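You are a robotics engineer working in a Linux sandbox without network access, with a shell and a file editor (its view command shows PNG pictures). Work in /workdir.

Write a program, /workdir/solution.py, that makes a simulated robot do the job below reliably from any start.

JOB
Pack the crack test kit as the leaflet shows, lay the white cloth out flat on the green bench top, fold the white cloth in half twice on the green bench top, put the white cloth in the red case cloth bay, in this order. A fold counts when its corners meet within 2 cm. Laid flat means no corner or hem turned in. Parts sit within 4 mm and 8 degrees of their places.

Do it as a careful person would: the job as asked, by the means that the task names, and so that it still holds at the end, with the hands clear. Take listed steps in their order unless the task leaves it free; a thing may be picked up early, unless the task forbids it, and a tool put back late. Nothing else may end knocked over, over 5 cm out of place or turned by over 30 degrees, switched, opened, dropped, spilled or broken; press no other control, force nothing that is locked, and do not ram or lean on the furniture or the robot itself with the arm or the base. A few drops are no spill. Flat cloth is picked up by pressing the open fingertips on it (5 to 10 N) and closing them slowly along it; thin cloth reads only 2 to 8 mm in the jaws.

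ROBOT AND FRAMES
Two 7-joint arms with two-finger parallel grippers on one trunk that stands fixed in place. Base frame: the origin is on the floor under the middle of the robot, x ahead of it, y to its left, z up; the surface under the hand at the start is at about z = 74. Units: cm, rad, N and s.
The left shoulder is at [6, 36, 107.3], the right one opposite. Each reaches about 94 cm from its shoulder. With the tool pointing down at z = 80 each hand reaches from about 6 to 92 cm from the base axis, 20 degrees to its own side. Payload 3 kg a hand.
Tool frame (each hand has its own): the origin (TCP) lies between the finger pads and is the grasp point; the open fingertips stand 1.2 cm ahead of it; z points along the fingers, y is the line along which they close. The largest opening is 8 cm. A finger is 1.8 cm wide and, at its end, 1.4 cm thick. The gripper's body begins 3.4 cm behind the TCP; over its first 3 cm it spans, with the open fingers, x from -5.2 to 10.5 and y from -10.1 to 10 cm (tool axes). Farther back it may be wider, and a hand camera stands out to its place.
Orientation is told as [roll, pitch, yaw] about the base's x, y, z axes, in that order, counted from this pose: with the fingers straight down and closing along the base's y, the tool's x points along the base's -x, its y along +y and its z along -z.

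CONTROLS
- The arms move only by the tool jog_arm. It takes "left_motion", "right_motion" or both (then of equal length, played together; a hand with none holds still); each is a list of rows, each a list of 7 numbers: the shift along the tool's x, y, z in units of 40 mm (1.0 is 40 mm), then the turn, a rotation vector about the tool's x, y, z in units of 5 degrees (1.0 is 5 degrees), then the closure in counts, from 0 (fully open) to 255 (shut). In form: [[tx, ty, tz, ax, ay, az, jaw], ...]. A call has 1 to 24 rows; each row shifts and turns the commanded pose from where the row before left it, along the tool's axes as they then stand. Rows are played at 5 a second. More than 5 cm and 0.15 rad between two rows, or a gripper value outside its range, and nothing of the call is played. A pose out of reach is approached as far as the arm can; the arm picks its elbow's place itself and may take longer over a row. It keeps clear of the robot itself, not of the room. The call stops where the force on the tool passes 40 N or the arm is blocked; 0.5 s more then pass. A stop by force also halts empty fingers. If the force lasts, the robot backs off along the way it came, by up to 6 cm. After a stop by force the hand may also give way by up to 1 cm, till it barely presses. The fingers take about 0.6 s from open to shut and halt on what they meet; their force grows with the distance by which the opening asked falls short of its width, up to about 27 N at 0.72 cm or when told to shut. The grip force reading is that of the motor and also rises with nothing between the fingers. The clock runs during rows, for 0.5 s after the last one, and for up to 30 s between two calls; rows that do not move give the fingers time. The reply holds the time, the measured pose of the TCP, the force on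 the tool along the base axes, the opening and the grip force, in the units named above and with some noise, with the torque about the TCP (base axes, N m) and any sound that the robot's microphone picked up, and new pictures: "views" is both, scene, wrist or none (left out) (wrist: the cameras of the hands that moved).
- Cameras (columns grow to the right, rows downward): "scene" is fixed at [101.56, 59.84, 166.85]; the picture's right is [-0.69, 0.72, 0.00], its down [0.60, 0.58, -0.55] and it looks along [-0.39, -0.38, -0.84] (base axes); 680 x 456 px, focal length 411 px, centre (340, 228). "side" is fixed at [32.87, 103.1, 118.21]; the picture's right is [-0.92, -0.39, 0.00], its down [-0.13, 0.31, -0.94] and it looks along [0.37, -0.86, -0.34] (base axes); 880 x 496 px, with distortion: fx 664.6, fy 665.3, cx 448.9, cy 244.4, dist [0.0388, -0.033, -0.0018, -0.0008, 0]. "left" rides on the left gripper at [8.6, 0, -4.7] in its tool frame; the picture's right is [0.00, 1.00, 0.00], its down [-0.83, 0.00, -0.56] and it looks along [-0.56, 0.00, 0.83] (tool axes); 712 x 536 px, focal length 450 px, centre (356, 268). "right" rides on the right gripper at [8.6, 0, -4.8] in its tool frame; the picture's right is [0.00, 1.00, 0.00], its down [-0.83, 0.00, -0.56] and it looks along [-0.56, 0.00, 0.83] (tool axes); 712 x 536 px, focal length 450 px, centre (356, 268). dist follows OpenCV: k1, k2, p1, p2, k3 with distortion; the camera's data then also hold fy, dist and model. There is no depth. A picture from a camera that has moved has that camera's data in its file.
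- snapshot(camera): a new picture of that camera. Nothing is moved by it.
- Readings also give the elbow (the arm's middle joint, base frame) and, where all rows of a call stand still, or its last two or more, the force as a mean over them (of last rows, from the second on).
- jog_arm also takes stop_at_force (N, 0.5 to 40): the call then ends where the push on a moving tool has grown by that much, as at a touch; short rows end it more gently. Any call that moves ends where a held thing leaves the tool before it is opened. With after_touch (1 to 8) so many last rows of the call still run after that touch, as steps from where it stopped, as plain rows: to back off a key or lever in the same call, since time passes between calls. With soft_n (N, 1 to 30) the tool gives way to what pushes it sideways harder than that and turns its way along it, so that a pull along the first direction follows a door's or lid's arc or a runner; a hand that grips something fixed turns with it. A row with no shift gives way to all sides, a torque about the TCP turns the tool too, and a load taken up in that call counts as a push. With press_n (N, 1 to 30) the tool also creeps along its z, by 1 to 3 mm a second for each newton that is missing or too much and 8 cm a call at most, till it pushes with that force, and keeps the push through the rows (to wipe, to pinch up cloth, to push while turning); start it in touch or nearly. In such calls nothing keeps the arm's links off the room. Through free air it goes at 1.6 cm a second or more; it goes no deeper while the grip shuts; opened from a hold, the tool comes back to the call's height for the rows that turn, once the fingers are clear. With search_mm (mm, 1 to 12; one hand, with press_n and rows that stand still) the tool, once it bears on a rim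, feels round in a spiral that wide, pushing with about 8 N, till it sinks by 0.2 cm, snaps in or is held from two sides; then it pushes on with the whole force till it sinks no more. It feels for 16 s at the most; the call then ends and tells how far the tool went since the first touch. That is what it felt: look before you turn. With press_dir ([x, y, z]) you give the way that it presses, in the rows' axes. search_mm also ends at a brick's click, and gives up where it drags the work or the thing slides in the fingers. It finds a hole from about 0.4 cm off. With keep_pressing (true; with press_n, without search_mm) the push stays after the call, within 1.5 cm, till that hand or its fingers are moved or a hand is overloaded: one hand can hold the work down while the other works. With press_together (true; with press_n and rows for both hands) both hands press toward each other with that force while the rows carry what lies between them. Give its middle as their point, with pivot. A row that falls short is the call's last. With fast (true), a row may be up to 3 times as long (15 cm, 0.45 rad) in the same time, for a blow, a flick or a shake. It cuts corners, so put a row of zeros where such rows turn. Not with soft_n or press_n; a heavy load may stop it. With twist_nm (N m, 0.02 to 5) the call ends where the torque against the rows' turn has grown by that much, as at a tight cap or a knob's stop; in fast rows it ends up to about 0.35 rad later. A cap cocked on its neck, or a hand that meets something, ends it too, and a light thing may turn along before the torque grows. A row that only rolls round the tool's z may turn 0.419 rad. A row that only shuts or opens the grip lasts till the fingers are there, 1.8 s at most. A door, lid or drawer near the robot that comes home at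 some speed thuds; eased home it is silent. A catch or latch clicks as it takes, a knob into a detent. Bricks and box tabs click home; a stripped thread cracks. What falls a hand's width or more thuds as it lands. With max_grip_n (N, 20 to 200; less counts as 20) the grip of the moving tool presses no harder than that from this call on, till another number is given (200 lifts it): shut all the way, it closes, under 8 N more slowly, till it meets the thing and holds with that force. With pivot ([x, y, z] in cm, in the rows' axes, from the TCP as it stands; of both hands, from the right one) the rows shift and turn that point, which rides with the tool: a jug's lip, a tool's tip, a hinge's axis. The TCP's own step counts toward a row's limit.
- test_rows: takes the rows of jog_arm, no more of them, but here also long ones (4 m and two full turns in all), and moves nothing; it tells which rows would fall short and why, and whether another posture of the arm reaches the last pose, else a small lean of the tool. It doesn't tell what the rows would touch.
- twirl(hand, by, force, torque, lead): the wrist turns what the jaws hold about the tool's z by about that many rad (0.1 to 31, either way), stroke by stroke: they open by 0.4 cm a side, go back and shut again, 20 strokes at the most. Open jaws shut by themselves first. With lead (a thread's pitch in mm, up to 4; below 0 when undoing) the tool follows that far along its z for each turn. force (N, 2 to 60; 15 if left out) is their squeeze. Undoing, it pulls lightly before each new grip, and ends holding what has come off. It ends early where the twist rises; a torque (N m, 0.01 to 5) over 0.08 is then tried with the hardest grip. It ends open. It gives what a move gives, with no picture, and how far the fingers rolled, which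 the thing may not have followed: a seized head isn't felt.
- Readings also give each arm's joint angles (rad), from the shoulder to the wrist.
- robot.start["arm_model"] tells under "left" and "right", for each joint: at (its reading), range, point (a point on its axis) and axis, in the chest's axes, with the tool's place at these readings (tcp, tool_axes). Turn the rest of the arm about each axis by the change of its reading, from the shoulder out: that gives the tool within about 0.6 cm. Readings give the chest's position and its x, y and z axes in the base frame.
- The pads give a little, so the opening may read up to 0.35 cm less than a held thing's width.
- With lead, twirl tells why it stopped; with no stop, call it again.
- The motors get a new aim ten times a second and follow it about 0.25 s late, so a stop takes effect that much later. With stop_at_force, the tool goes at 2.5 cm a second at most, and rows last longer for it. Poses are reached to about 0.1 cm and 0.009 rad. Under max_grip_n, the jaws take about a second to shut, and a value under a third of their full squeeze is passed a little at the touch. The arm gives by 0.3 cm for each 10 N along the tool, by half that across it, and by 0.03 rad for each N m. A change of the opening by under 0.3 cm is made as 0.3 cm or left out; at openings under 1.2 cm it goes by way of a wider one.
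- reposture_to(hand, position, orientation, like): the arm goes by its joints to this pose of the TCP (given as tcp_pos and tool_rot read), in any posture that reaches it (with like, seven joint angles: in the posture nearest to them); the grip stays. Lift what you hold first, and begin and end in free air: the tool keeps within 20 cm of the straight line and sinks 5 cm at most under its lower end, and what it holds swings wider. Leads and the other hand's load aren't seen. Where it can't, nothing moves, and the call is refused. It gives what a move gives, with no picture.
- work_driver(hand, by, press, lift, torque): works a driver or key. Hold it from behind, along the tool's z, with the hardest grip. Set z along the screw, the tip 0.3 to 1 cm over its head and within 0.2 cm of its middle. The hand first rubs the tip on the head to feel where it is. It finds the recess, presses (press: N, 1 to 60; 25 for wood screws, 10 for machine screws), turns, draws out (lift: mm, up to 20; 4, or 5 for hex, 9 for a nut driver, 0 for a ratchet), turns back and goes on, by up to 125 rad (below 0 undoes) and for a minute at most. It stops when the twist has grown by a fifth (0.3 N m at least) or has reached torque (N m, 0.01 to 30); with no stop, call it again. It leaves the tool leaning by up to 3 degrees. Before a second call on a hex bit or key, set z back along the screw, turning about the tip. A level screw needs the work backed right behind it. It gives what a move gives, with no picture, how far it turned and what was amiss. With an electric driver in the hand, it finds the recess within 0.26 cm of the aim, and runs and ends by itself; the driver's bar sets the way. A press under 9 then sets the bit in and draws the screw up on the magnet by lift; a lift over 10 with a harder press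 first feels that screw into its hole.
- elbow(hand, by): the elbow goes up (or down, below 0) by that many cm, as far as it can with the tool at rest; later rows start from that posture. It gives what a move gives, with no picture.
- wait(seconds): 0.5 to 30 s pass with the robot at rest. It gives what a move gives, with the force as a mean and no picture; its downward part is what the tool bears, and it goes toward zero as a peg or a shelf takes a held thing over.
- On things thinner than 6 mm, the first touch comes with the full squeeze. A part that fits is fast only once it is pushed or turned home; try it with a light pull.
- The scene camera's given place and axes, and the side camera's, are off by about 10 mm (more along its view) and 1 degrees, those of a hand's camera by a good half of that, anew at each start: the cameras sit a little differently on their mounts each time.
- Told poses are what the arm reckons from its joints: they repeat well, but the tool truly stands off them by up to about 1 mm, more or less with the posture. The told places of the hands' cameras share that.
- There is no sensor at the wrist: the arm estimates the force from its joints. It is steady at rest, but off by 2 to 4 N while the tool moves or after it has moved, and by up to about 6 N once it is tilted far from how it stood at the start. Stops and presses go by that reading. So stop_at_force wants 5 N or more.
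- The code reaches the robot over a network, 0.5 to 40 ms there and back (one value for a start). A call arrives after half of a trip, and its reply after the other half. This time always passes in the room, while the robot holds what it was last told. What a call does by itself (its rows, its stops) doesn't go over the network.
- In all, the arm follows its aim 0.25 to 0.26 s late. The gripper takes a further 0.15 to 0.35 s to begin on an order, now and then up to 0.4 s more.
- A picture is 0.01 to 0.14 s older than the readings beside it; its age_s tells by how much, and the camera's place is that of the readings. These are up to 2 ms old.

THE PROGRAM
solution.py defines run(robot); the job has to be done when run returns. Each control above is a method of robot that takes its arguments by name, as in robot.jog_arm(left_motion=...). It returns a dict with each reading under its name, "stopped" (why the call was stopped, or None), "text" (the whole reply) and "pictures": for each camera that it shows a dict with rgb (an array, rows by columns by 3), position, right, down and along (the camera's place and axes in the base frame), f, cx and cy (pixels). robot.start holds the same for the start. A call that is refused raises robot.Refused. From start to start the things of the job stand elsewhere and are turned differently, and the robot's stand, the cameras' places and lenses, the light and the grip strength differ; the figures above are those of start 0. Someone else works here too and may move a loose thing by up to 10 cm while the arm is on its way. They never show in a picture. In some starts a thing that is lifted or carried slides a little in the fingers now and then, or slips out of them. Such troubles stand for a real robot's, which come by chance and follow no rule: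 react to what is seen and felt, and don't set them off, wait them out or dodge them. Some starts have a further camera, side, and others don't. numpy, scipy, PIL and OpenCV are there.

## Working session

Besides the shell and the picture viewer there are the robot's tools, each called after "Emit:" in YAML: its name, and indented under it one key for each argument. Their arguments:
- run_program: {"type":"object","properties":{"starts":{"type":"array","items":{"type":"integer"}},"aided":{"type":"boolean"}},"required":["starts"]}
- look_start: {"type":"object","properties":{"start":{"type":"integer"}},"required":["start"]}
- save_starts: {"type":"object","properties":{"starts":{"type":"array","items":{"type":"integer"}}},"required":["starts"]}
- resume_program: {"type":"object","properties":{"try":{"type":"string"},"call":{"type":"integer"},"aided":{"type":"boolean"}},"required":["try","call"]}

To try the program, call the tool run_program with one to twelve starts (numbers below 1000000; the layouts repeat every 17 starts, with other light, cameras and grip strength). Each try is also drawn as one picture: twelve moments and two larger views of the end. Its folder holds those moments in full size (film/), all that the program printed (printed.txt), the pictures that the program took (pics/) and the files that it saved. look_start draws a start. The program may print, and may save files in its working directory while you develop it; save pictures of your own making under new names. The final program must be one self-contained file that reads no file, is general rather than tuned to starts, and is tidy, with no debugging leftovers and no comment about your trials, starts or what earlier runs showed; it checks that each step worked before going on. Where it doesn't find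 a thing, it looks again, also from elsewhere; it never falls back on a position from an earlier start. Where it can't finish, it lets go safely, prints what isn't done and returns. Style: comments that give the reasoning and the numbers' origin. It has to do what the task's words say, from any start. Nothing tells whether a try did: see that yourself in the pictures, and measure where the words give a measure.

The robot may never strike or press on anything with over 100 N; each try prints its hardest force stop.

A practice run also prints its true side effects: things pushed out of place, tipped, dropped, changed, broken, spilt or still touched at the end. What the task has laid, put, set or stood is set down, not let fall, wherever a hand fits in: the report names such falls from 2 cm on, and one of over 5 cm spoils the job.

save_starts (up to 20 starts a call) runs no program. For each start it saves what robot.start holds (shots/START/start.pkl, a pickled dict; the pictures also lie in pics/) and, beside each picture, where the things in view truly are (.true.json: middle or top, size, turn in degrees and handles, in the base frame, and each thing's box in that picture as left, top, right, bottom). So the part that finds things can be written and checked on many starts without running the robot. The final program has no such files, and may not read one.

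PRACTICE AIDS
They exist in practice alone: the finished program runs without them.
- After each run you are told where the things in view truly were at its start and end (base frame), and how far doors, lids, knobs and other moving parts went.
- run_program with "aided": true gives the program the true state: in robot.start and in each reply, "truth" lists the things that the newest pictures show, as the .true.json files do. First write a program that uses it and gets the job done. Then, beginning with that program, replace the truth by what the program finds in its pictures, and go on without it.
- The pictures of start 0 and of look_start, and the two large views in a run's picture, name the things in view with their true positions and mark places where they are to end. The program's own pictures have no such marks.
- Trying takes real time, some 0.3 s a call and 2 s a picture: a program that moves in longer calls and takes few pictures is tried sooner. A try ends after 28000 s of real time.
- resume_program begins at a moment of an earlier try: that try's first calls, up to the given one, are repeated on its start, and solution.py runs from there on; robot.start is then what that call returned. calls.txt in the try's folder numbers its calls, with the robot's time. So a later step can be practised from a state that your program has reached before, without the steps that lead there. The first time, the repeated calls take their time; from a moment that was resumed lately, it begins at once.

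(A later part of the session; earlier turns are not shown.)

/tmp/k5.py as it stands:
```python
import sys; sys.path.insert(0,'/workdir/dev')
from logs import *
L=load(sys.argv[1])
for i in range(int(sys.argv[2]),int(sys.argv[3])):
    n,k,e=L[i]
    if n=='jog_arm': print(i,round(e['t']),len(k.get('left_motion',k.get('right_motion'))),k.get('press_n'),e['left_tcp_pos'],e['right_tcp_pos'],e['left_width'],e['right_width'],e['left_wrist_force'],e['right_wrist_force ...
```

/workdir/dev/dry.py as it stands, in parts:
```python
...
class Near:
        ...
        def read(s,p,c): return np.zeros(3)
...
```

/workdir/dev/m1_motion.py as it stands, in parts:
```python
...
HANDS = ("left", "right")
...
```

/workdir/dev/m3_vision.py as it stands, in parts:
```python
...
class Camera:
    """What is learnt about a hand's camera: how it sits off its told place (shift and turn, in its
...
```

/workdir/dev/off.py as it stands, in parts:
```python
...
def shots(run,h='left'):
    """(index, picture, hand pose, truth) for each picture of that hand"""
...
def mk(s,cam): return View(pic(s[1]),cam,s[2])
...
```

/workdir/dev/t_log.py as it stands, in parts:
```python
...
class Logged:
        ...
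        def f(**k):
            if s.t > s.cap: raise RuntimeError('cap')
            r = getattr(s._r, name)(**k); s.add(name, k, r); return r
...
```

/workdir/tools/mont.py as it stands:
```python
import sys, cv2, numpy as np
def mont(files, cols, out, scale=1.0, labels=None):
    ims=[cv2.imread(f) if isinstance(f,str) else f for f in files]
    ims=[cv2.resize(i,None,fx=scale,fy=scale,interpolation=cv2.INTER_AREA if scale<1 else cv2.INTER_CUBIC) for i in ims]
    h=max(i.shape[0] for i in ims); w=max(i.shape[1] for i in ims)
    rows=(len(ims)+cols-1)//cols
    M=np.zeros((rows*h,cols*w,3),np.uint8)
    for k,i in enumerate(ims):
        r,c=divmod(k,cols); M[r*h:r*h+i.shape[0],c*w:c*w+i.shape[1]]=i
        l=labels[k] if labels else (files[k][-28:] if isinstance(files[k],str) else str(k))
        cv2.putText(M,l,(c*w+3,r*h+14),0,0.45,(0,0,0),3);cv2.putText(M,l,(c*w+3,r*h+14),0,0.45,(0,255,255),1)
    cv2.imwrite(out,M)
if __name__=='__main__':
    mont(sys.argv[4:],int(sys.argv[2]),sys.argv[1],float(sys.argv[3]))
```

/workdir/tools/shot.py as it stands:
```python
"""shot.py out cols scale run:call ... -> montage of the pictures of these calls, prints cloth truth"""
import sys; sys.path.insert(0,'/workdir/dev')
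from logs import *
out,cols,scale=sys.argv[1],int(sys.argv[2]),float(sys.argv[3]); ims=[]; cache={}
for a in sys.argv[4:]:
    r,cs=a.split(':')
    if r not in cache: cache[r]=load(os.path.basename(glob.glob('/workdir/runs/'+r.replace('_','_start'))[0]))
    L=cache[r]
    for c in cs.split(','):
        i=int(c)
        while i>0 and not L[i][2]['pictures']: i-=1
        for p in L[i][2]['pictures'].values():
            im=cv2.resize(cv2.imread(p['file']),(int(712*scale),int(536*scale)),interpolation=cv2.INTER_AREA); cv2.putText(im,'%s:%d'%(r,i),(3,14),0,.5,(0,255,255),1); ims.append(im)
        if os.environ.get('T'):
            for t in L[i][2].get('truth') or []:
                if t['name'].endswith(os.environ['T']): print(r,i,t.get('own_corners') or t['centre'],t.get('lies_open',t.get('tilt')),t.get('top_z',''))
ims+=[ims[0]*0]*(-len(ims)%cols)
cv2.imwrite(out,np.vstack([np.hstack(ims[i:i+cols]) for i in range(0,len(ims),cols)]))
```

View /workdir/view/a.png

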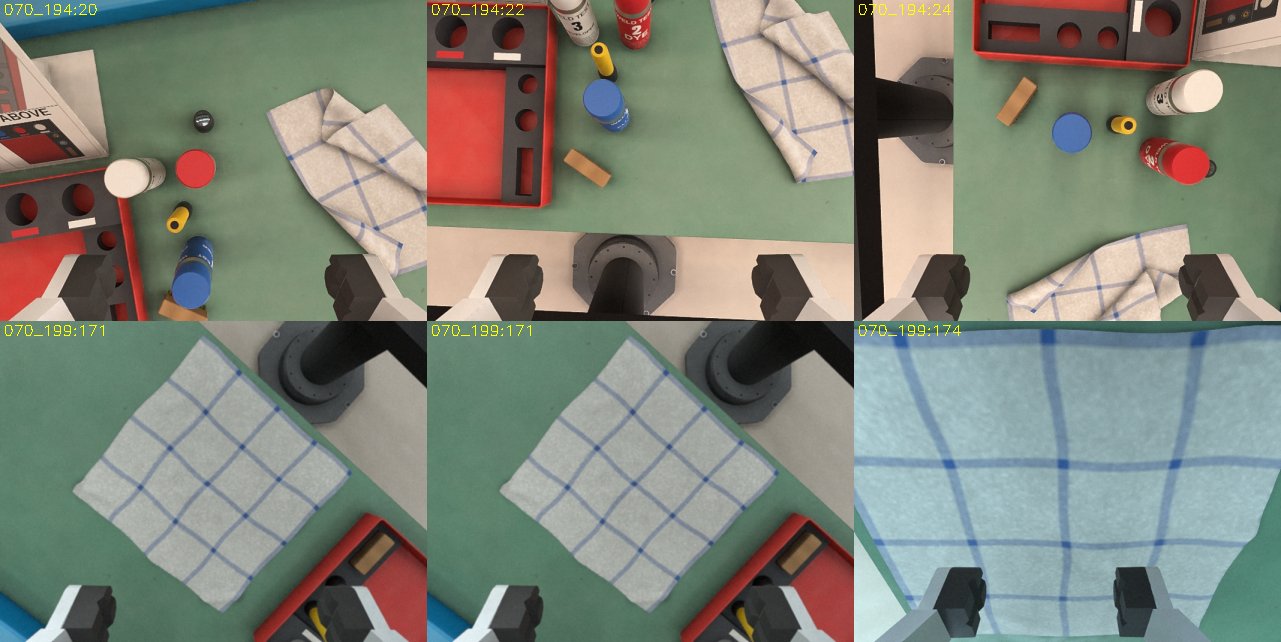

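```bash
cd /workdir && cat dev/m3_vision.py; cat dev/off.py; cat dev/logs.py; ls dev | tr '\n' ' '
```

```text
# ---------------------------------------------------------------- pictures

# Colours as ranges of (red - green, blue - green, brightness), in logarithms and counted from the
# bench top in the same picture, which takes out the light's and the camera's cast.
ANY = (-9.0, 9.0)
COLOURS = {"bench": ((-0.16, 0.12), (-0.14, 0.11), (-0.85, 0.5)),
           "red": ((0.75, 9.0), (-0.2, 9.0), ANY),
           "blue": ((-9.0, 0.4), (0.36, 9.0), ANY),
           "yellow": (ANY, (-9.0, -0.6), ANY),
           "wood": ((0.33, 0.8), (-0.55, -0.04), (-0.8, 0.7)),
           "white": ((0.13, 0.45), (0.0, 0.36), (-0.2, 9.0)),
           "dark": ((0.05, 0.5), (-0.05, 0.45), (-9.0, -0.2)),
           "glossy": ((0.03, 0.5), (-0.08, 0.45), (-9.0, 0.6))}
# How the logarithms of red, green and blue change from any background to a thing of that colour.
HINTS = {"red": (1, -1, 0), "blue": (-1, 0, 1), "yellow": (0.5, 0.5, -1), "wood": (1, 0, -1), "white": (0.7, 0, 0.3),
         "dark": (-0.2, -0.6, -0.2), "glossy": (-0.2, -0.6, -0.2), None: (0, 0, 0)}


class Camera:
    """What is learnt about a hand's camera: how it sits off its told place (shift and turn, in its
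    own axes), and the colour in which it sees the bench."""

    def __init__(self):
        self.mount = np.zeros(6)
        self.bench = None


class View:
    """One picture, with the pose of the hand that took it."""

    def __init__(self, picture, camera, hand_pose):
        self.picture, self.camera, self.hand_pose = picture, camera, hand_pose
        self.sharp = cv2.GaussianBlur(picture["rgb"].astype(np.float32), (0, 0), 0.7)
        red, green, blue = np.moveaxis(np.log(cv2.GaussianBlur(self.sharp, (0, 0), 0.9) + 4), -1, 0)
        tones = np.stack([red - green, blue - green, (red + green + blue) / 3], -1)
        greenish = (tones[..., 0] < -0.08) & (tones[..., 1] < 0.02) & (tones[..., 1] > -0.6)
        if greenish.mean() > 0.08 or camera.bench is None:
            camera.bench = np.median(tones[greenish] if greenish.any() else tones[0], axis=0)
        self.tones = tones - camera.bench
        self.maps = {"free": self._beside_fingers()}

    def _beside_fingers(self):
        free = np.zeros(self.sharp.shape[:2], np.uint8)
        free[3:-3, 3:-3] = 1
        pose = self.hand_pose
        for finger in finger_points(pose.gap).reshape(2, 2, -1, 3).swapaxes(0, 1):
            corners = self.project(pose.p + finger.reshape(-1, 3) @ pose.axes.T)
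            hull = cv2.convexHull(np.clip(corners, -3000, 3000).astype(np.int32))
            cv2.fillConvexPoly(free, hull, 0)
            cv2.polylines(free, [hull], True, 0, 50)
        return free.astype(np.float32)

    def frame(self, mount=None):
        mount = self.camera.mount if mount is None else mount
        axes = np.array([self.picture[name] for name in ("right", "down", "along")]).T
        return self.picture["position"] + axes @ mount[:3], axes @ Rotation.from_rotvec(mount[3:]).as_matrix()

    @property
    def eye(self):
        return self.frame()[0]

    def project(self, points, mount=None):
        eye, axes = self.frame(mount)
        local = (points - eye) @ axes
        centre = np.array([self.picture["cx"], self.picture["cy"]]) - 0.5
        return self.picture["f"] * local[..., :2] / np.maximum(local[..., 2:], 0.1) + centre

    def map(self, colour):
        """How far each pixel has that colour, from 0 to 1."""
        if colour not in self.maps:
            low, high = np.array(COLOURS[colour], np.float32).T
            inside = np.minimum(self.tones - low, high - self.tones) / np.float32([0.08, 0.08, 0.2])
            self.maps[colour] = np.clip(inside.min(-1) + 0.5, 0, 1) * self.maps["free"]
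        return self.maps[colour]

    def read(self, pixels, colour):
        column, row = (np.clip(np.rint(pixels[..., i]), 0, self.sharp.shape[1 - i] - 1).astype(int) for i in (0, 1))
        return self.map(colour)[row, column]

    def snap(self, edges, reach, mount=None):
        """For the points of a model's edges, the picture's edges within reach cm across them.
        Returns their pixels, the normals, which points are in view and which have found an edge."""
        pixels = self.project(edges.points, mount)
        normals = unit(self.project(edges.points + 0.01 * edges.tangents, mount) - pixels)[:, ::-1] * [-1, 1]
        normals *= np.where(dot(normals, self.project(edges.inside, mount) - pixels) < 0, -1, 1)[:, None]
        reach = np.clip(reach * self.picture["f"] / np.linalg.norm(edges.points - self.eye, axis=1), 1.5, 30.0)[:, None]
        offsets = np.arange(-reach.max() - 2.5, reach.max() + 2.51, 0.25)
        line = np.clip(pixels[:, None] + normals[:, None] * offsets[:, None], -9, 9999).astype(np.float32)
        profile = cv2.remap(self.sharp, line[..., 0], line[..., 1], cv2.INTER_CUBIC, borderMode=cv2.BORDER_REPLICATE)
        slope, offsets = np.linalg.norm(profile[:, 9:-5] - profile[:, 5:-9], axis=2), offsets[8:-8]
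        before, here, after = slope[:, :-2], slope[:, 1:-1], slope[:, 2:]
        step = np.log((np.maximum(profile[:, 16:], 0) + 4) / (np.maximum(profile[:, :-16], 0) + 4))
        fitting = (dot(step, edges.hints[:, None]) > 0.08) | ~edges.hints.any(1)[:, None]
        # A slope of 4 grey levels a pixel stands out of the grain; of two edges the nearer is preferred.
        merit = fitting * (here > 4) * (here >= np.maximum(before, after)) * np.sqrt(here) * np.maximum(1.3 - (offsets / reach) ** 2, 0)
        best = np.arange(len(pixels)), merit.argmax(1)
        shift = offsets[best[1]] + 0.125 * (before - after)[best] / np.minimum((before - 2 * here + after)[best], -1e-3)
        in_view = self.read(pixels, "free") > 0
        return pixels + normals * shift[:, None], normals, in_view, in_view & (merit[best] > 0)


@dataclass(frozen=True)
class Edges:
    """Points on a model's edges with the way the edge runs, a point on the thing's side of it,
    how the colour changes toward that side (see HINTS), and whether the edge shows at all."""
    points: np.ndarray
    tangents: np.ndarray
    inside: np.ndarray
    hints: np.ndarray
    shown: np.ndarray

    @staticmethod
    def of(curves):
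        """From a list of (points, tangents, inside, colour, shown)."""
        rows = [np.broadcast_arrays(points, tangents, inside, HINTS[colour], shown) for points, tangents, inside, colour, shown in curves]
        *vectors, shown = (np.vstack(column) for column in zip(*rows))
        return Edges(*vectors, shown[:, 0])

    def placed(self, origin, axes):
        return replace(self, points=origin + self.points @ axes.T, tangents=self.tangents @ axes.T, inside=origin + self.inside @ axes.T)


def behind(parts, points, eye):
    """Which points the parts hide from the eye."""
    hidden = np.zeros(len(points), bool)
    for part in parts:
        rays, to_balls = unit(points - eye), part.balls - eye
        depth = rays @ to_balls.T
        near = dot(to_balls, to_balls) - depth ** 2 < (part.kind.radius + 0.3) ** 2
        hidden |= (near & (depth < np.linalg.norm(points - eye, axis=1)[:, None] + 1)).any(1)
    return hidden


def agreement(views, spots):
    """For many candidate places at once, how far groups of spots have their colours, over all views.
    spots(eye) gives [(colour, points), ...] with the points as candidates x spots x 3."""
    hits = seen = 0
    for view in views:
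        groups = [(colour, view.project(points)) for colour, points in spots(view.eye)]
        hits = hits + np.array([view.read(pixels, colour).mean(-1) for colour, pixels in groups])
        seen = seen + np.array([view.read(pixels, "free").mean(-1) for _, pixels in groups])
    return hits / np.maximum(seen, 0.5)


def fit_edges(views, model, spread, reaches, screens=(), mount=lambda x: None):
    """Fits the corrections x of a thing, model(x), to the pictures. spread is how far each may be off
    (0 fixes it), reaches how far edges are sought in each round, screens are parts that may hide it.
    Returns x and the support: the share of its edges in view that lie on an edge of the picture."""
    spread = np.array(spread, float)
    x = np.zeros(len(spread))
    for reach in reaches:
        found, expected = [], 0
        for view in views:
            own = model(x * spread).own_edges(view.eye)
            edges = own.placed(*model(x * spread).frame)
            pixels, normals, in_view, hit = view.snap(edges, reach, mount(x * spread))
            shown = edges.shown & ~behind(screens, edges.points, view.eye)
            found.append((view, own.points[hit & shown], pixels[hit & shown], normals[hit & shown]))
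            expected += (in_view & shown).sum()

        def misses(x):
            origin, axes = model(x * spread).frame
            return np.concatenate([dot(view.project(origin + points @ axes.T, mount(x * spread)) - pixels, normals)
                                   for view, points, pixels, normals in found])

        x = least_squares(lambda x: np.r_[misses(x), x], x, loss="cauchy", f_scale=max(0.7, 8 * reach), max_nfev=15).x
    return x * spread, (np.abs(misses(x)) < 1.8).sum() / max(expected, 16)
import sys,glob,time; sys.path.insert(0,'/workdir/dev'); sys.path.insert(0,'/workdir/tools')
from logs import load,pic
from mont import mont
for f in sorted(glob.glob('/workdir/dev/m[0-9]*_*.py')): exec(compile(open(f).read(),f,'exec'))
np.set_printoptions(precision=2,suppress=True,linewidth=170)
def shots(run,h='left'):
    """(index, picture, hand pose, truth) for each picture of that hand"""
    L=load(run); out=[]; last=None
    for i,(n,k,e) in enumerate(L):
        if h+'_tcp_pos' in e: last=e
        if h in e['pictures'] and e['pictures'][h].get('file'):
            r,p,y=last[h+'_tool_rot']
            out.append((i,e['pictures'][h],Pose(np.array(last[h+'_tcp_pos']),y,-p,r,last[h+'_width']),{t['name']:t for t in e.get('truth',[])}))
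    return out
def mk(s,cam): return View(pic(s[1]),cam,s[2])
PAL=dict(bench=(0,130,0),red=(0,0,255),blue=(255,0,0),yellow=(0,255,255),wood=(0,110,200),white=(255,255,255),dark=(110,110,110))
def classes(v):
    im=np.zeros(v.sharp.shape,np.float32)
    for c,col in PAL.items():
        m=v.map(c)[...,None]; im=im*(1-m)+m*np.float32(col)
    return im.astype(np.uint8)
def bgr(v): return v.picture['rgb'][...,::-1].copy()

def draw(im,v,P,shown=None,col=(0,255,255),mount=None):
    uv=v.project(P,mount)
    for i,q in enumerate(uv):
        if (shown is None or shown[i]) and abs(q).max()<3000: cv2.circle(im,(int(q[0]*16),int(q[1]*16)),16,col,-1,cv2.LINE_AA,4)
    return im
NAMES={'blue can':'blue cleaner can','red can':'red dye can','white can':'white developer can','torch':'inspection torch','magnifier':'stand magnifier','brush':'brass block brush'}
def mounts(run):
    import re
    for l in open(f'/workdir/runs/{run}/notes.txt'):
        if 'mounts' in l: return [np.array(m.split(),float) for m in re.findall(r'\[([^\]]*)\]',l)[1:]]
def calib(run):
    """left camera, case: calibrated offline from the first five views (cached)"""
    import pickle,os
    f=f'/tmp/cal_{run}.pkl'; S=shots(run); cam=Camera(); V=[mk(x,cam) for x in S[1:6]]
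    if not os.path.exists(f):
        case,_=calibrate(V,search_case(V[:1])[0],(1,1,.05),()); m=cam.mount
        R=shots(run,'right'); rc=Camera()
        if len(R)>2: calibrate([mk(x,rc) for x in R[1:3]],case,(0,0,0),())
        pickle.dump((m,case.middle,case.yaw,rc.mount,rc.bench),open(f,'wb'))
    m,c,y,rm,rb=pickle.load(open(f,'rb')); cam.mount=m; rc=Camera(); rc.mount=rm; rc.bench=rb
    return cam,Case(c,y),rc
def tpart(k,t): return Part(k,np.array(t['centre'])-UP*t['size'][2]/2,turn_z(math.radians(t['yaw']+90)))
def overlay(v,p,im=None,col=(0,255,255)):
    E=p.own_edges(v.eye).placed(*p.frame); return draw(bgr(v) if im is None else im,v,E.points,E.shown,col)
import pickle,glob,cv2,numpy as np,os
def load(run):
    L=pickle.load(open(f'/workdir/runs/{run}/log.pkl','rb'))
    F=sorted(glob.glob(f'/workdir/runs/{run}/pics/*.png'),key=lambda f:int(os.path.basename(f).split('_')[0]))
    F0=[f for f in F if os.path.basename(f).startswith('000_')]; F=[f for f in F if f not in F0]
    for i,(n,k,e) in enumerate(L):
        for c,p in e['pictures'].items():
            if i==0: p['file']=([f for f in F0 if f.endswith(f'_{c}.png')]+[None])[0]
            else:
                j=next(j for j,f in enumerate(F) if f.endswith(f'_{c}.png')); p['file']=F.pop(j)
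    return L
def pic(p): return dict(p,rgb=cv2.imread(p['file'])[...,::-1].copy())
base.py cal012.pkl cal2_left.npy cal2_right.npy dry.py e_fold1.py e_lay.py e_mid.py e_wipe.py e_xfold.py geom.py logs.py m1_motion.py m2_room.py m3_vision.py m4_things.py m5_place.py m6_pack.py m7_sheet.py m8_068.bak m8_069.bak m8_cloth.py m8_methodX.bak m8_middlelift.bak m9_main.py o1.py o2.py o3.py o4.py o5.py o6.py o7.py off.py offcal.py old_m8.txt t1.py t1_069.py t2.py t_log.py t_pack.py t_pack2.py t_util.py test_plan.py x1.py x_util.py 
```

```bash
cd /workdir && cat > /tmp/b1.py <<'E'
exec(open('/workdir/dev/off.py').read())
for run in sorted(glob.glob('/workdir/runs/070_start*'))[::1]+sorted(glob.glob('/workdir/runs/069_start*'))[::3]:
    run=run.split('/')[-1]
    for h in HANDS:
        S=shots(run,h)[1:]; cam=Camera(); B=[]
        for s in S[:3]+S[-22:]:
            mk(s,cam); B.append(cam.bench)
        B=np.array(B); d=B-B[0]
        print(run[-3:],h[0],B[0],'min',d.min(0),'max',d.max(0))
E
python /tmp/b1.py
```

```text
191 l [-0.13 -0.24  4.92] min [-0.04 -0.02 -0.4 ] max [0.02 0.01 0.06]
191 r [-0.14 -0.24  4.76] min [-0.04 -0.02 -0.26] max [0.01 0.01 0.12]
192 l [-0.19 -0.23  4.66] min [-0.03 -0.02 -0.41] max [0.01 0.01 0.13]
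192 r [-0.22 -0.23  4.63] min [-0.03 -0.01 -0.39] max [0.01 0.01 0.06]
193 l [-0.21 -0.18  4.67] min [-0.02 -0.02 -0.27] max [0.02 0.01 0.19]
193 r [-0.29 -0.17  4.59] min [-0.02 -0.01 -0.31] max [0.03 0.01 0.11]
194 l [-0.14 -0.24  4.77] min [-0.02 -0.01 -0.08] max [0.02 0.04 0.21]
194 r [-0.21 -0.2   4.88] min [-0.01 -0.   -0.19] max [0. 0. 0.]
195 l [-0.25 -0.16  5.05] min [-0.03 -0.03 -0.27] max [0.08 0.05 0.18]
195 r [-0.25 -0.17  4.82] min [-0.03 -0.02 -0.31] max [0.02 0.02 0.14]
196 l [-0.23 -0.2   4.82] min [-0.03 -0.02 -0.35] max [0.08 0.05 0.1 ]
196 r [-0.18 -0.22  4.76] min [-0.03 -0.02 -0.19] max [0.01 0.   0.04]
197 l [-0.25 -0.15  4.56] min [-0.02 -0.01 -0.32] max [0.1  0.06 0.41]
197 r [-0.25 -0.16  4.6 ] min [-0.03 -0.02 -0.22] max [0.01 0.   0.14]
198 l [-0.2  -0.2   4.52] min [-0.04 -0.02 -0.26] max [0.05 0.03 0.24]
198 r [-0.22 -0.19  4.67] min [-0.03 -0.02 -0.3 ] max [0.01 0.   0.08]
199 l [-0.4  -0.08  4.82] min [-0.06 -0.03 -0.3 ] max [0.24 0.1  0.33]
199 r [-0.29 -0.17  4.61] min [-0.01 -0.   -0.23] max [0.   0.   0.13]
200 l [-0.22 -0.24  4.61] min [-0.03 -0.02 -0.41] max [0.06 0.02 0.14]
200 r [-0.17 -0.27  4.73] min [-0.04 -0.02 -0.13] max [0.   0.   0.13]
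201 l [-0.22 -0.2   4.51] min [-0.04 -0.02 -0.45] max [0.02 0.01 0.13]
201 r [-0.24 -0.21  4.7 ] min [-0.03 -0.02 -0.34] max [0.02 0.01 0.22]
202 l [-0.22 -0.16  4.87] min [-0.06 -0.04 -0.24] max [0.04 0.02 0.18]
202 r [-0.24 -0.18  4.9 ] min [-0.03 -0.02 -0.33] max [0.01 0.   0.09]
179 l [-0.27 -0.16  5.  ] min [-0.04 -0.03 -0.74] max [0.02 0.   0.08]
179 r [-0.27 -0.2   4.78] min [-0.03 -0.02 -0.35] max [0.01 0.01 0.13]
182 l [-0.29 -0.14  4.78] min [-0.04 -0.02 -0.34] max [0.02 0.01 0.  ]
182 r [-0.29 -0.16  4.71] min [ 0.    0.   -0.22] max [0.01 0.   0.  ]
185 l [-0.18 -0.17  4.9 ] min [-0.04 -0.04 -0.41] max [0.03 0.03 0.26]
185 r [-0.18 -0.18  4.77] min [-0.04 -0.02 -0.17] max [0.   0.   0.13]
188 l [-0.27 -0.17  4.83] min [-0.02 -0.06 -0.62] max [0.05 0.02 0.21]
188 r [-0.21 -0.23  4.7 ] min [-0.03 -0.03 -0.29] max [0.02 0.02 0.19]
```

```bash
cd /workdir && python tools/shot.py view/a.png 4 0.45 070_200:244,249,255,256 070_202:245,250,256,257 070_197:252,257,263,264 070_201:254,259,265,266; for r in 200 202 197 201 191; do grep -E "bay pinch|slide \(right" runs/070_start$r/notes.txt | tail -2 | cut -c1-150; done; python /tmp/k5.py 070_start200 246 256 2>&1 | cut -c1-220
```

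```text
[242 447s] slide (right P[51.9, -16.8, 75.8] y0.06 t0.00 r0.00 g8.0 ([-9.28, -0.86] 1.51)) -> None
[253 467s] CLOTH bay pinch 1.8 [[52.2, -24.4, 74.5], [51.7, -26.0, 74.1], [52.1, -26.2, 74.3], [51.5, -25.0, 74.4]] 0.25 78.70
[243 464s] slide (right P[56.2, 3.3, 75.8] y0.03 t0.00 r0.00 g8.0 ([-8.7, -1.19] 1.54)) -> None
[254 482s] CLOTH bay pinch 2.9 [[56.5, -4.2, 74.4], [56.3, -7.1, 74.1], [56.5, -7.1, 74.3], [54.9, -6.1, 74.4]] 0.25 78.00
[250 476s] slide (right P[52.1, -12.0, 75.8] y0.06 t0.00 r0.00 g8.0 ([-9.47, -1.15] 1.51)) -> None
[261 495s] CLOTH bay pinch 0.7 [[51.4, -21.3, 74.5], [51.5, -21.5, 74.1], [51.8, -21.6, 74.3], [51.1, -21.8, 74.4]] 0.24 78.10
[252 472s] slide (right P[47.0, -2.3, 75.8] y0.10 t0.00 r0.00 g8.0 ([-9.4, -0.64] 1.47)) -> None
[263 492s] CLOTH bay pinch 1.1 [[47.0, -11.1, 74.5], [46.0, -11.6, 74.1], [46.3, -11.7, 74.2], [46.7, -11.6, 74.5]] 0.24 79.70
[238 455s] slide (right P[56.2, -6.9, 75.8] y0.02 t0.00 r0.00 g8.0 ([-8.78, -1.02] 1.55)) -> None
[249 476s] CLOTH bay pinch 2.2 [[57.2, -17.2, 74.4], [56.3, -15.6, 74.1], [55.0, -17.2, 74.1], [56.5, -17.6, 74.2]] 0.25 78.00
246 457 7 None [43.39, -10.15, 88.02] [36.05, -52.0, 109.93] 5.4 8.0 [3.5, 0.8, 0.8] [0.0, -0.5, -0.9] 
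248 459 3 None [43.37, -10.19, 78.28] [36.03, -52.0, 109.95] 5.4 8.0 [0.7, 0.0, 1.2] [0.0, -1.1, -1.0] 
249 460 3 None [43.33, -10.21, 76.38] [36.04, -52.01, 109.94] 5.4 8.0 [2.0, 0.5, 0.3] [-0.3, -1.3, -1.0] 
250 463 13 10 [43.37, -10.28, 75.94] [36.03, -52.0, 109.95] 5.42 8.0 [0.7, 3.3, 9.9] [-0.2, -1.1, -1.4] 
251 465 6 10 [43.49, -10.53, 75.73] [36.04, -52.0, 109.94] 0.55 8.0 [3.4, -0.5, 10.4] [-0.5, -0.1, -0.8] 
252 467 3 None [43.36, -10.34, 77.37] [36.05, -52.01, 109.93] 0.36 8.0 [2.1, -1.2, 0.2] [-0.5, -0.1, -1.0] 
254 472 24 None [44.09, 13.32, 84.07] [36.04, -52.01, 109.94] 0.36 8.0 [1.5, -0.7, 1.6] [1.7, -0.2, -0.1] 
255 476 18 None [46.06, 31.84, 77.35] [36.04, -52.01, 109.93] 0.38 8.0 [1.8, -1.9, 1.3] [0.8, -1.1, -1.9] 
```

```bash
cd /workdir && python tools/shot.py view/a.png 4 0.5 070_200:244,247,253,260 070_202:245,248,254,261 070_197:252,255,261,268 070_201:254,257,263,270; for r in "202 247 257" "197 254 264" "201 256 266" "191 242 252"; do set -- $r; echo $1; python /tmp/k5.py 070_start$1 $2 $3 2>&1 | cut -c1-220; done
```

```text
202
247 474 7 None [47.65, 9.86, 88.06] [35.84, -52.17, 109.63] 5.4 7.99 [-1.1, 1.2, -0.5] [-0.5, 1.2, 0.8] 
249 475 3 None [47.65, 9.8, 78.27] [35.8, -52.19, 109.64] 5.4 7.99 [-1.6, 1.0, -0.8] [0.9, 0.2, 1.3] 
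250 476 3 None [47.65, 9.81, 76.44] [35.83, -52.18, 109.63] 5.4 7.99 [-0.9, 1.2, 0.2] [1.3, -0.4, 1.1] 
251 480 13 10 [47.65, 9.72, 75.93] [35.81, -52.18, 109.64] 5.44 7.99 [-3.5, 4.6, 9.7] [1.1, -0.2, 1.0] 
252 482 6 10 [47.75, 9.58, 75.75] [35.82, -52.19, 109.63] 0.32 7.99 [0.8, -0.4, 7.0] [0.9, 0.1, 0.9] 
253 482 2 None [47.61, 9.67, 77.32] [35.85, -52.18, 109.63] 0.32 7.99 [0.1, 0.7, -2.3] [0.4, 0.0, 1.1] 
255 488 24 None [49.13, 33.07, 84.07] [35.83, -52.19, 109.63] 0.32 7.99 [0.0, 0.1, 0.8] [0.0, -0.3, 1.5] 
256 492 18 None [51.08, 51.66, 77.42] [35.83, -52.19, 109.63] 0.32 7.99 [-0.5, -1.2, 1.2] [0.7, -0.5, 0.6] 
197
254 486 7 None [42.73, -5.62, 88.09] [35.98, -52.0, 110.05] 5.38 8.0 [1.3, 0.3, 0.5] [1.2, -1.1, 0.3] 
256 488 3 None [42.75, -5.66, 78.35] [35.95, -52.01, 110.07] 5.38 8.0 [0.0, -0.1, 0.9] [0.7, -0.8, 1.0] 
257 489 3 None [42.71, -5.62, 76.49] [35.96, -52.01, 110.06] 5.38 8.0 [-0.5, 0.0, 0.7] [0.5, -0.8, 1.2] 
258 492 13 10 [42.77, -5.8, 75.95] [35.95, -52.01, 110.06] 5.43 8.0 [-1.6, 2.5, 9.7] [1.1, -0.3, 1.2] 
259 494 6 10 [42.81, -5.93, 75.6] [35.95, -52.01, 110.06] 0.51 8.0 [-0.2, 2.0, 10.0] [0.1, -0.3, 1.2] 
260 495 3 None [42.69, -5.82, 77.35] [35.97, -52.01, 110.06] 0.39 8.0 [-1.0, -0.9, 2.0] [1.1, -0.5, 0.5] 
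262 500 24 None [44.06, 17.85, 84.09] [35.96, -52.01, 110.06] 0.39 8.0 [-0.2, 0.3, 1.6] [1.1, 0.5, 0.7] 
263 504 18 None [45.95, 36.47, 77.37] [35.97, -52.02, 110.05] 0.39 8.0 [-0.1, -0.9, 1.3] [1.1, -0.1, -0.1] 
201
256 482 7 None [37.95, 4.58, 87.99] [35.76, -51.94, 109.99] 5.41 7.95 [-0.2, -1.1, 1.0] [-0.1, -0.5, -0.4] 
258 483 3 None [37.94, 4.64, 78.18] [35.74, -51.94, 110.0] 5.41 7.95 [0.2, -0.2, -0.1] [-0.2, -0.1, -0.9] 
259 484 3 None [37.93, 4.6, 76.35] [35.75, -51.94, 109.99] 5.41 7.95 [0.7, -0.4, 1.0] [-0.2, 0.1, -0.8] 
260 487 13 10 [37.99, 4.49, 75.9] [35.74, -51.94, 110.0] 5.41 7.95 [0.2, 1.8, 10.2] [-0.2, 0.0, -1.1] 
261 491 6 10 [37.94, 4.44, 75.49] [35.75, -51.93, 109.99] 0.4 7.95 [-1.7, 2.9, 6.7] [0.4, -0.5, 0.6] 
262 492 3 None [37.9, 4.36, 77.55] [35.76, -51.94, 109.98] 0.36 7.95 [-0.9, -0.2, -2.2] [0.5, -0.3, 0.6] 
264 498 24 None [39.24, 28.26, 83.7] [35.75, -51.94, 109.99] 0.36 7.95 [-1.3, -1.6, -1.0] [-0.3, 0.3, 0.6] 
265 502 18 None [41.2, 46.63, 77.4] [35.76, -51.95, 109.98] 0.36 7.95 [0.2, 0.0, 0.6] [0.2, -1.1, 0.5] 
191
242 466 7 None [47.73, -0.09, 87.99] [36.2, -52.04, 109.87] 5.39 8.0 [1.5, -0.7, -0.3] [0.9, 0.6, 0.2] 
244 468 3 None [47.59, -0.13, 78.14] [36.19, -52.05, 109.87] 5.39 8.0 [1.1, 0.5, -0.5] [-0.9, 0.8, 0.5] 
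245 469 3 None [47.63, -0.16, 76.36] [36.19, -52.05, 109.87] 5.39 8.0 [1.2, 0.1, -0.6] [-0.6, 0.8, 0.2] 
246 472 13 10 [47.67, -0.23, 75.88] [36.18, -52.04, 109.88] 5.46 8.0 [-0.8, 5.0, 9.6] [-0.5, 0.6, 0.2] 
247 475 6 10 [47.77, -0.39, 75.58] [36.18, -52.05, 109.88] 0.62 8.0 [0.3, 2.4, 9.9] [0.6, -0.7, -0.3] 
248 476 3 None [47.63, -0.42, 77.44] [36.2, -52.05, 109.87] 0.37 8.0 [1.7, 1.0, -2.2] [0.5, -0.7, 0.0] 
250 482 24 None [49.03, 23.07, 84.25] [36.19, -52.05, 109.87] 0.37 8.0 [1.1, 1.5, -1.2] [0.3, -0.4, -0.1] 
251 486 18 None [51.07, 41.56, 77.36] [36.19, -52.06, 109.86] 0.37 8.0 [0.8, -0.2, -1.6] [0.2, -0.7, 0.2] 
```

View /workdir/view/a.png

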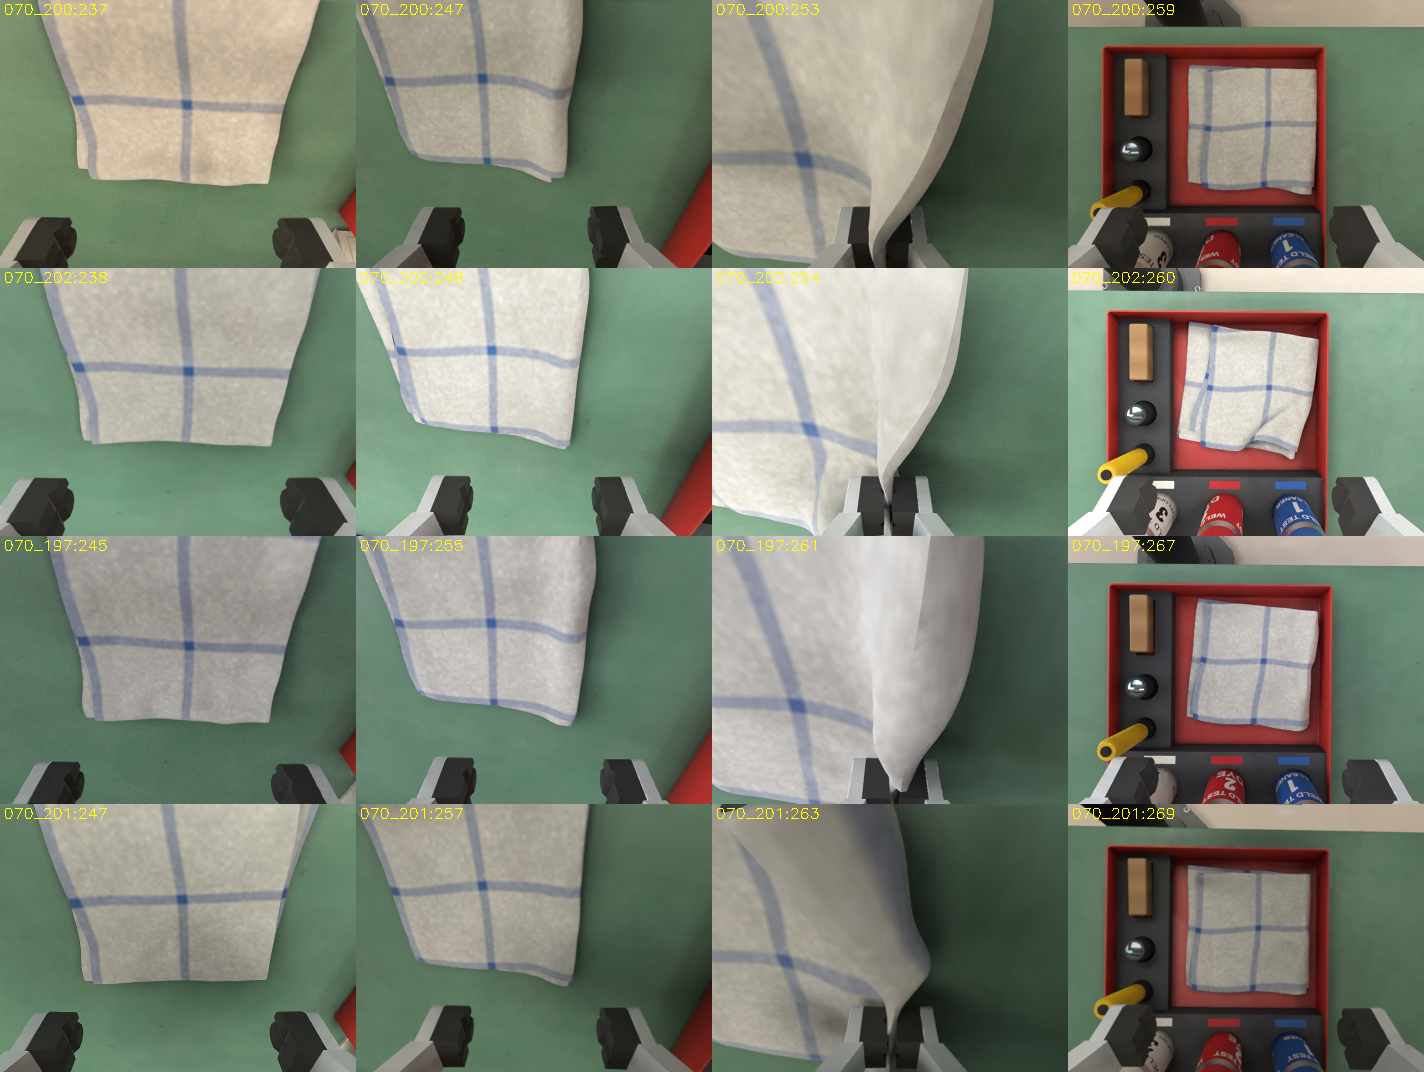

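```bash
cd /workdir && cat > /tmp/k10.py <<'E'
import re,glob,numpy as np,ast,sys
def dec(lo,la):
    A,D,B,C=lo; a,d,b,c=la
    return np.array([(A+D-B-C)/2,(D-A+C-B)/2,(C-B-D+A)/2,(b+c-a-d)/2,(d-a+c-b)/2])
np.set_printoptions(precision=1,suppress=True,sign=' ',floatmode='fixed',linewidth=200)
for run in sys.argv[1:]:
  for d in sorted(glob.glob('/workdir/runs/%s_start*'%run)):
    L=open(d+'/notes.txt').read().split('\n'); S={}; W=''; Z={}
    for l in L:
        m=re.match(r'\[(\d+) \d+s\] CLOTH ([a-z ]+?) [\d./]+ (\[\[.*\]\]) \S+ (\S+)',l)
        if m: S[m[2]]=np.array(ast.literal_eval(m[3])); Z[m[2]]=m[4]
        if ' width ' in l: W+=l.split('width')[1]
    if 'bay pinch' not in S: continue
    I=[0,3,1,2]; f=lambda t:dec(-S[t][I,1],-S[t][I,0]); b='addon' if 'addon' in S else 'square'
    q=dec(-S[b][I,0],S[b][I,1]); mx=lambda t:max(np.linalg.norm(p-r) for p in S[t][:,:2] for r in S[t][:,:2])
    print(d[-3:],open(d+'/printed.txt').read().strip().split(' packed')[0][-34:].ljust(34),'z',Z['square'][:4],'twsru',q,'pinch',f('bay pinch')-q,'carry',f('bay')-f('bay pinch') if 'bay' in S else '','%.1f>%.1f'%(mx(b),mx('bay') if 'bay' in S else 0),W)
E
python /tmp/k10.py 068 069 070
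```

```text
167 2.2 soft0 roll0.11 deep0 spilt-0.0 z 77.1 twsru [-0.6  0.9  0.6  0.9  0.9] pinch [-0.6 -0.0 -0.1  0.0 -0.0] carry [-0.9 -0.0  0.0  0.3  0.1] 2.3>3.6  0.33 4.20 10
168 .3, 0.0) r2.2 soft0 roll0.11 deep1 z 76.4 twsru [ 1.0  1.3  0.7 -1.1  1.6] pinch [-1.1 -0.0 -0.1  0.2  0.0] carry [-1.4 -0.3 -0.2  0.6  0.2] 3.5>2.9  0.36 5.40 10
169 .3, 0.0) r1.8 soft0 roll0.18 deep0 z 77.6 twsru [ 1.8  0.2 -0.3  0.2 -1.5] pinch [-0.9  0.7 -0.8  0.4  0.4] carry [-0.9 -0.3 -0.2  0.6  0.4] 3.4>4.0  0.39 4.20 10
171 2.2 soft0 roll0.11 deep0 spilt-0.1 z 76.4 twsru [ 0.6  1.3  0.1  0.2  1.5] pinch [-0.6  0.0 -0.0 -0.3 -0.0] carry [-0.9  0.1 -0.2  0.4  0.0] 2.4>2.9  1.10 4.20 10
172 3, 0.25) r1.8 soft0 roll0.11 deep1 z 77.7 twsru [-3.9 -5.3  5.1  1.0  0.4] pinch [-1.3  0.5 -0.3 -0.2  0.0] carry [-0.1  0.0 -0.2  0.8 -0.3] 10.5>10.1  0.40 5.40 10
173 5, -0.1) r2.2 soft0 roll0.18 deep0 z 76.2 twsru [ 1.6  0.1 -0.2 -2.2  0.8] pinch [-0.5  0.1 -0.1 -0.1 -0.0] carry [-0.8 -0.2 -0.1  0.3  0.0] 3.6>2.9  1.21 4.20 10
174 5, -0.1) r1.8 soft0 roll0.18 deep1 z 76.2 twsru [ 1.2  0.9  0.7 -1.6  0.9] pinch [-0.4  0.1 -0.0  0.0 -0.0] carry [-1.6 -0.0 -0.3  0.7 -0.1] 3.3>1.9  0.85 5.40 10
175 5, 0.15) r2.2 soft0 roll0.11 deep0 z 77.3 twsru [ 1.7  0.3 -0.3 -0.2 -0.2] pinch [-1.2  0.8 -1.1  0.8  0.5] carry [-1.5  0.4 -0.4  0.9  0.6] 2.2>4.2  0.31 4.20 10
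176 .3, 0.0) r2.2 soft1 roll0.11 deep1 z 76.3 twsru [ 0.5  0.1 -0.1 -1.5 -1.8] pinch [-1.2  0.4 -0.3  0.1  0.2] carry [-0.9  0.2  0.0  0.8  0.0] 3.3>3.0  0.37 5.40 10
178 5, 0.15) r1.8 soft0 roll0.18 deep1 z 77.8 twsru [-0.2 -1.1  2.8 -3.1  1.5] pinch [-1.8 -0.2  0.1 -0.7 -0.1] carry [-0.6 -1.6 -0.3  0.8  0.1] 4.7>7.0  0.40 5.40 10
179 ch0.0 lean0 in1.7 squeeze carry0.6 z 76.2 twsru [ 0.8  0.8  0.4 -1.2  1.0] pinch [-0.5  0.1  0.0 -0.3 -0.1] carry [-0.3  0.0  0.0  0.2  0.1] 2.7>2.4  0.84 5.40 10
180  inch1.4 lean0 in1.7 inch carry0.6 z 76.3 twsru [ 0.6  0.8  0.3  0.8  1.2] pinch [-0.2  0.0 -0.0 -0.2 -0.0] carry [-0.7 -0.8 -0.6  0.3 -0.2] 2.0>1.9  1.19 5.40 10
181  inch0.0 lean0 in4.4 inch carry0.0 z 76.1 twsru [ 1.1  1.0  0.6  0.9  0.7] pinch [-0.6  0.0 -0.1 -0.4 -0.0] carry [-0.0 -0.3 -0.2  0.2  0.1] 2.1>1.5  0.30 5.40 10 0.33 5.40 16
184 ch1.4 lean0 in4.4 squeeze carry0.0 z 76.3 twsru [ 0.7  1.0  0.6  0.8  0.8] pinch [-0.6 -0.1 -0.0 -0.4  0.0] carry [-0.4 -0.5 -0.3 -0.1  0.1] 1.9>1.4  0.33 5.40 10
185 ch0.0 lean0 in4.4 squeeze carry0.6 z 76.3 twsru [ 0.8  0.9  0.5  1.1  1.0] pinch [-0.8  0.0  0.0 -0.0 -0.1] carry [-1.0 -0.1 -0.1  0.2  0.1] 2.1>2.9  0.82 5.40 10
186  inch1.4 lean0 in1.7 inch carry0.6 z 76.1 twsru [ 1.0  1.1  0.4 -1.5  0.9] pinch [-0.6  0.0  0.0 -0.0  0.1] carry [-0.8 -0.2 -0.2  0.5  0.1] 3.1>2.1  0.35 5.40 10
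187 ch0.0 lean0 in1.7 squeeze carry0.0 z 76.2 twsru [ 0.6  1.0  0.4 -1.0  1.0] pinch [-0.3  0.2 -0.1 -0.1  0.0] carry [-1.3 -0.1 -0.2  0.6  0.2] 2.6>2.4  0.90 5.40 10
188  inch1.4 lean0 in1.7 inch carry0.6 z 76.5 twsru [-2.1  1.2  0.6  2.1  0.8] pinch [-0.3  0.1 -0.1 -0.1 -0.1] carry [-0.4 -0.5 -0.2  0.1 -0.1] 4.4>4.6  0.40 5.40 10
189 ch0.0 lean0 in4.4 squeeze carry0.6 z 77.0 twsru [-0.2  0.7  0.7  0.8  0.8] pinch [-0.4  0.4 -0.3 -0.2  0.1] carry [-0.4  0.0 -0.1  0.3  0.1] 1.8>2.8  0.35 5.40 10
190  inch0.0 lean0 in1.7 inch carry0.6 z 77.0 twsru [-0.2  1.0  0.5  1.2  1.1] pinch [-0.3  0.0  0.0 -0.0 -0.1] carry [-0.7 -0.1 -0.2  0.4  0.2] 2.6>3.6  0.36 5.40 10
191 [-0.1,(-0.5,-0.5),3.4]             z 76.4 twsru [ 0.9  0.9  0.7  1.3  1.0] pinch [ 0.0  0.1 -0.1 -0.1  0.0] carry [-0.7 -0.7 -0.4  0.4 -0.1] 2.3>2.5  0.37
192 [-0.1,(-0.2,-0.55),3.4]            z 76.5 twsru [-0.3  1.0  0.6  0.3  0.8] pinch [-0.2  0.0 -0.1  0.1  0.0] carry [-0.6 -0.1 -0.1  0.2  0.2] 1.9>2.7  0.53
193 [(6.9,6.9),(-0.5,-0.5),3.4]        z 76.4 twsru [ 0.7  1.1  0.3  0.6  0.6] pinch [-0.1  0.0 -0.0  0.1 -0.1] carry [-0.6 -0.4 -0.5  0.3  0.1] 1.8>1.7  0.32
195 [-0.1,(-0.5,-0.5),4.8]             z 76.3 twsru [ 0.7  0.8  0.6  1.4  0.8] pinch [-0.0  0.1 -0.0 -0.0  0.0] carry [-0.7 -0.7 -0.7  0.3  0.0] 2.1>2.4  0.34
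196 [(6.9,6.9),(-0.2,-0.55),4.8]       z 76.4 twsru [ 0.3  0.5 -0.3 -0.6  0.5] pinch [-0.5  0.0  0.1 -0.0  0.1] carry [-0.7 -0.3 -0.2  0.2  0.0] 1.4>1.3  0.35
197 [-0.18,(-0.5,-0.5),3.4]            z 76.9 twsru [ 0.2  0.3 -0.2 -0.3 -0.1] pinch [-0.2  0.0 -0.0 -0.0  0.1] carry [-0.8 -0.0 -0.2  0.4  0.1] 0.7>1.3  0.39
200 [-0.18,(-0.2,-0.55),3.4]           z 77.0 twsru [-0.1  0.3 -0.2 -0.2  0.1] pinch [-1.3  0.1  0.0  0.1  0.1] carry [-0.9 -0.3 -0.1  0.7  0.0] 0.8>2.8  0.36
201 [-0.1,(6.9,6.9),(-0.5,-0.8),4.8]   z 76.2 twsru [-0.1  0.2 -0.2  0.9 -0.1] pinch [-0.2  0.0  0.0 -0.2  0.1] carry [-0.3 -0.0 -0.0 -0.3  0.1] 1.2>1.1  0.36
202 [-0.18,(-0.5,-0.5),4.8]            z 76.4 twsru [-0.3  0.8 -0.8 -0.8  0.5] pinch [-1.7  0.1 -0.1  0.1  0.2] carry [-0.8 -0.3 -0.2  0.8  0.4] 2.0>4.1  0.32
```

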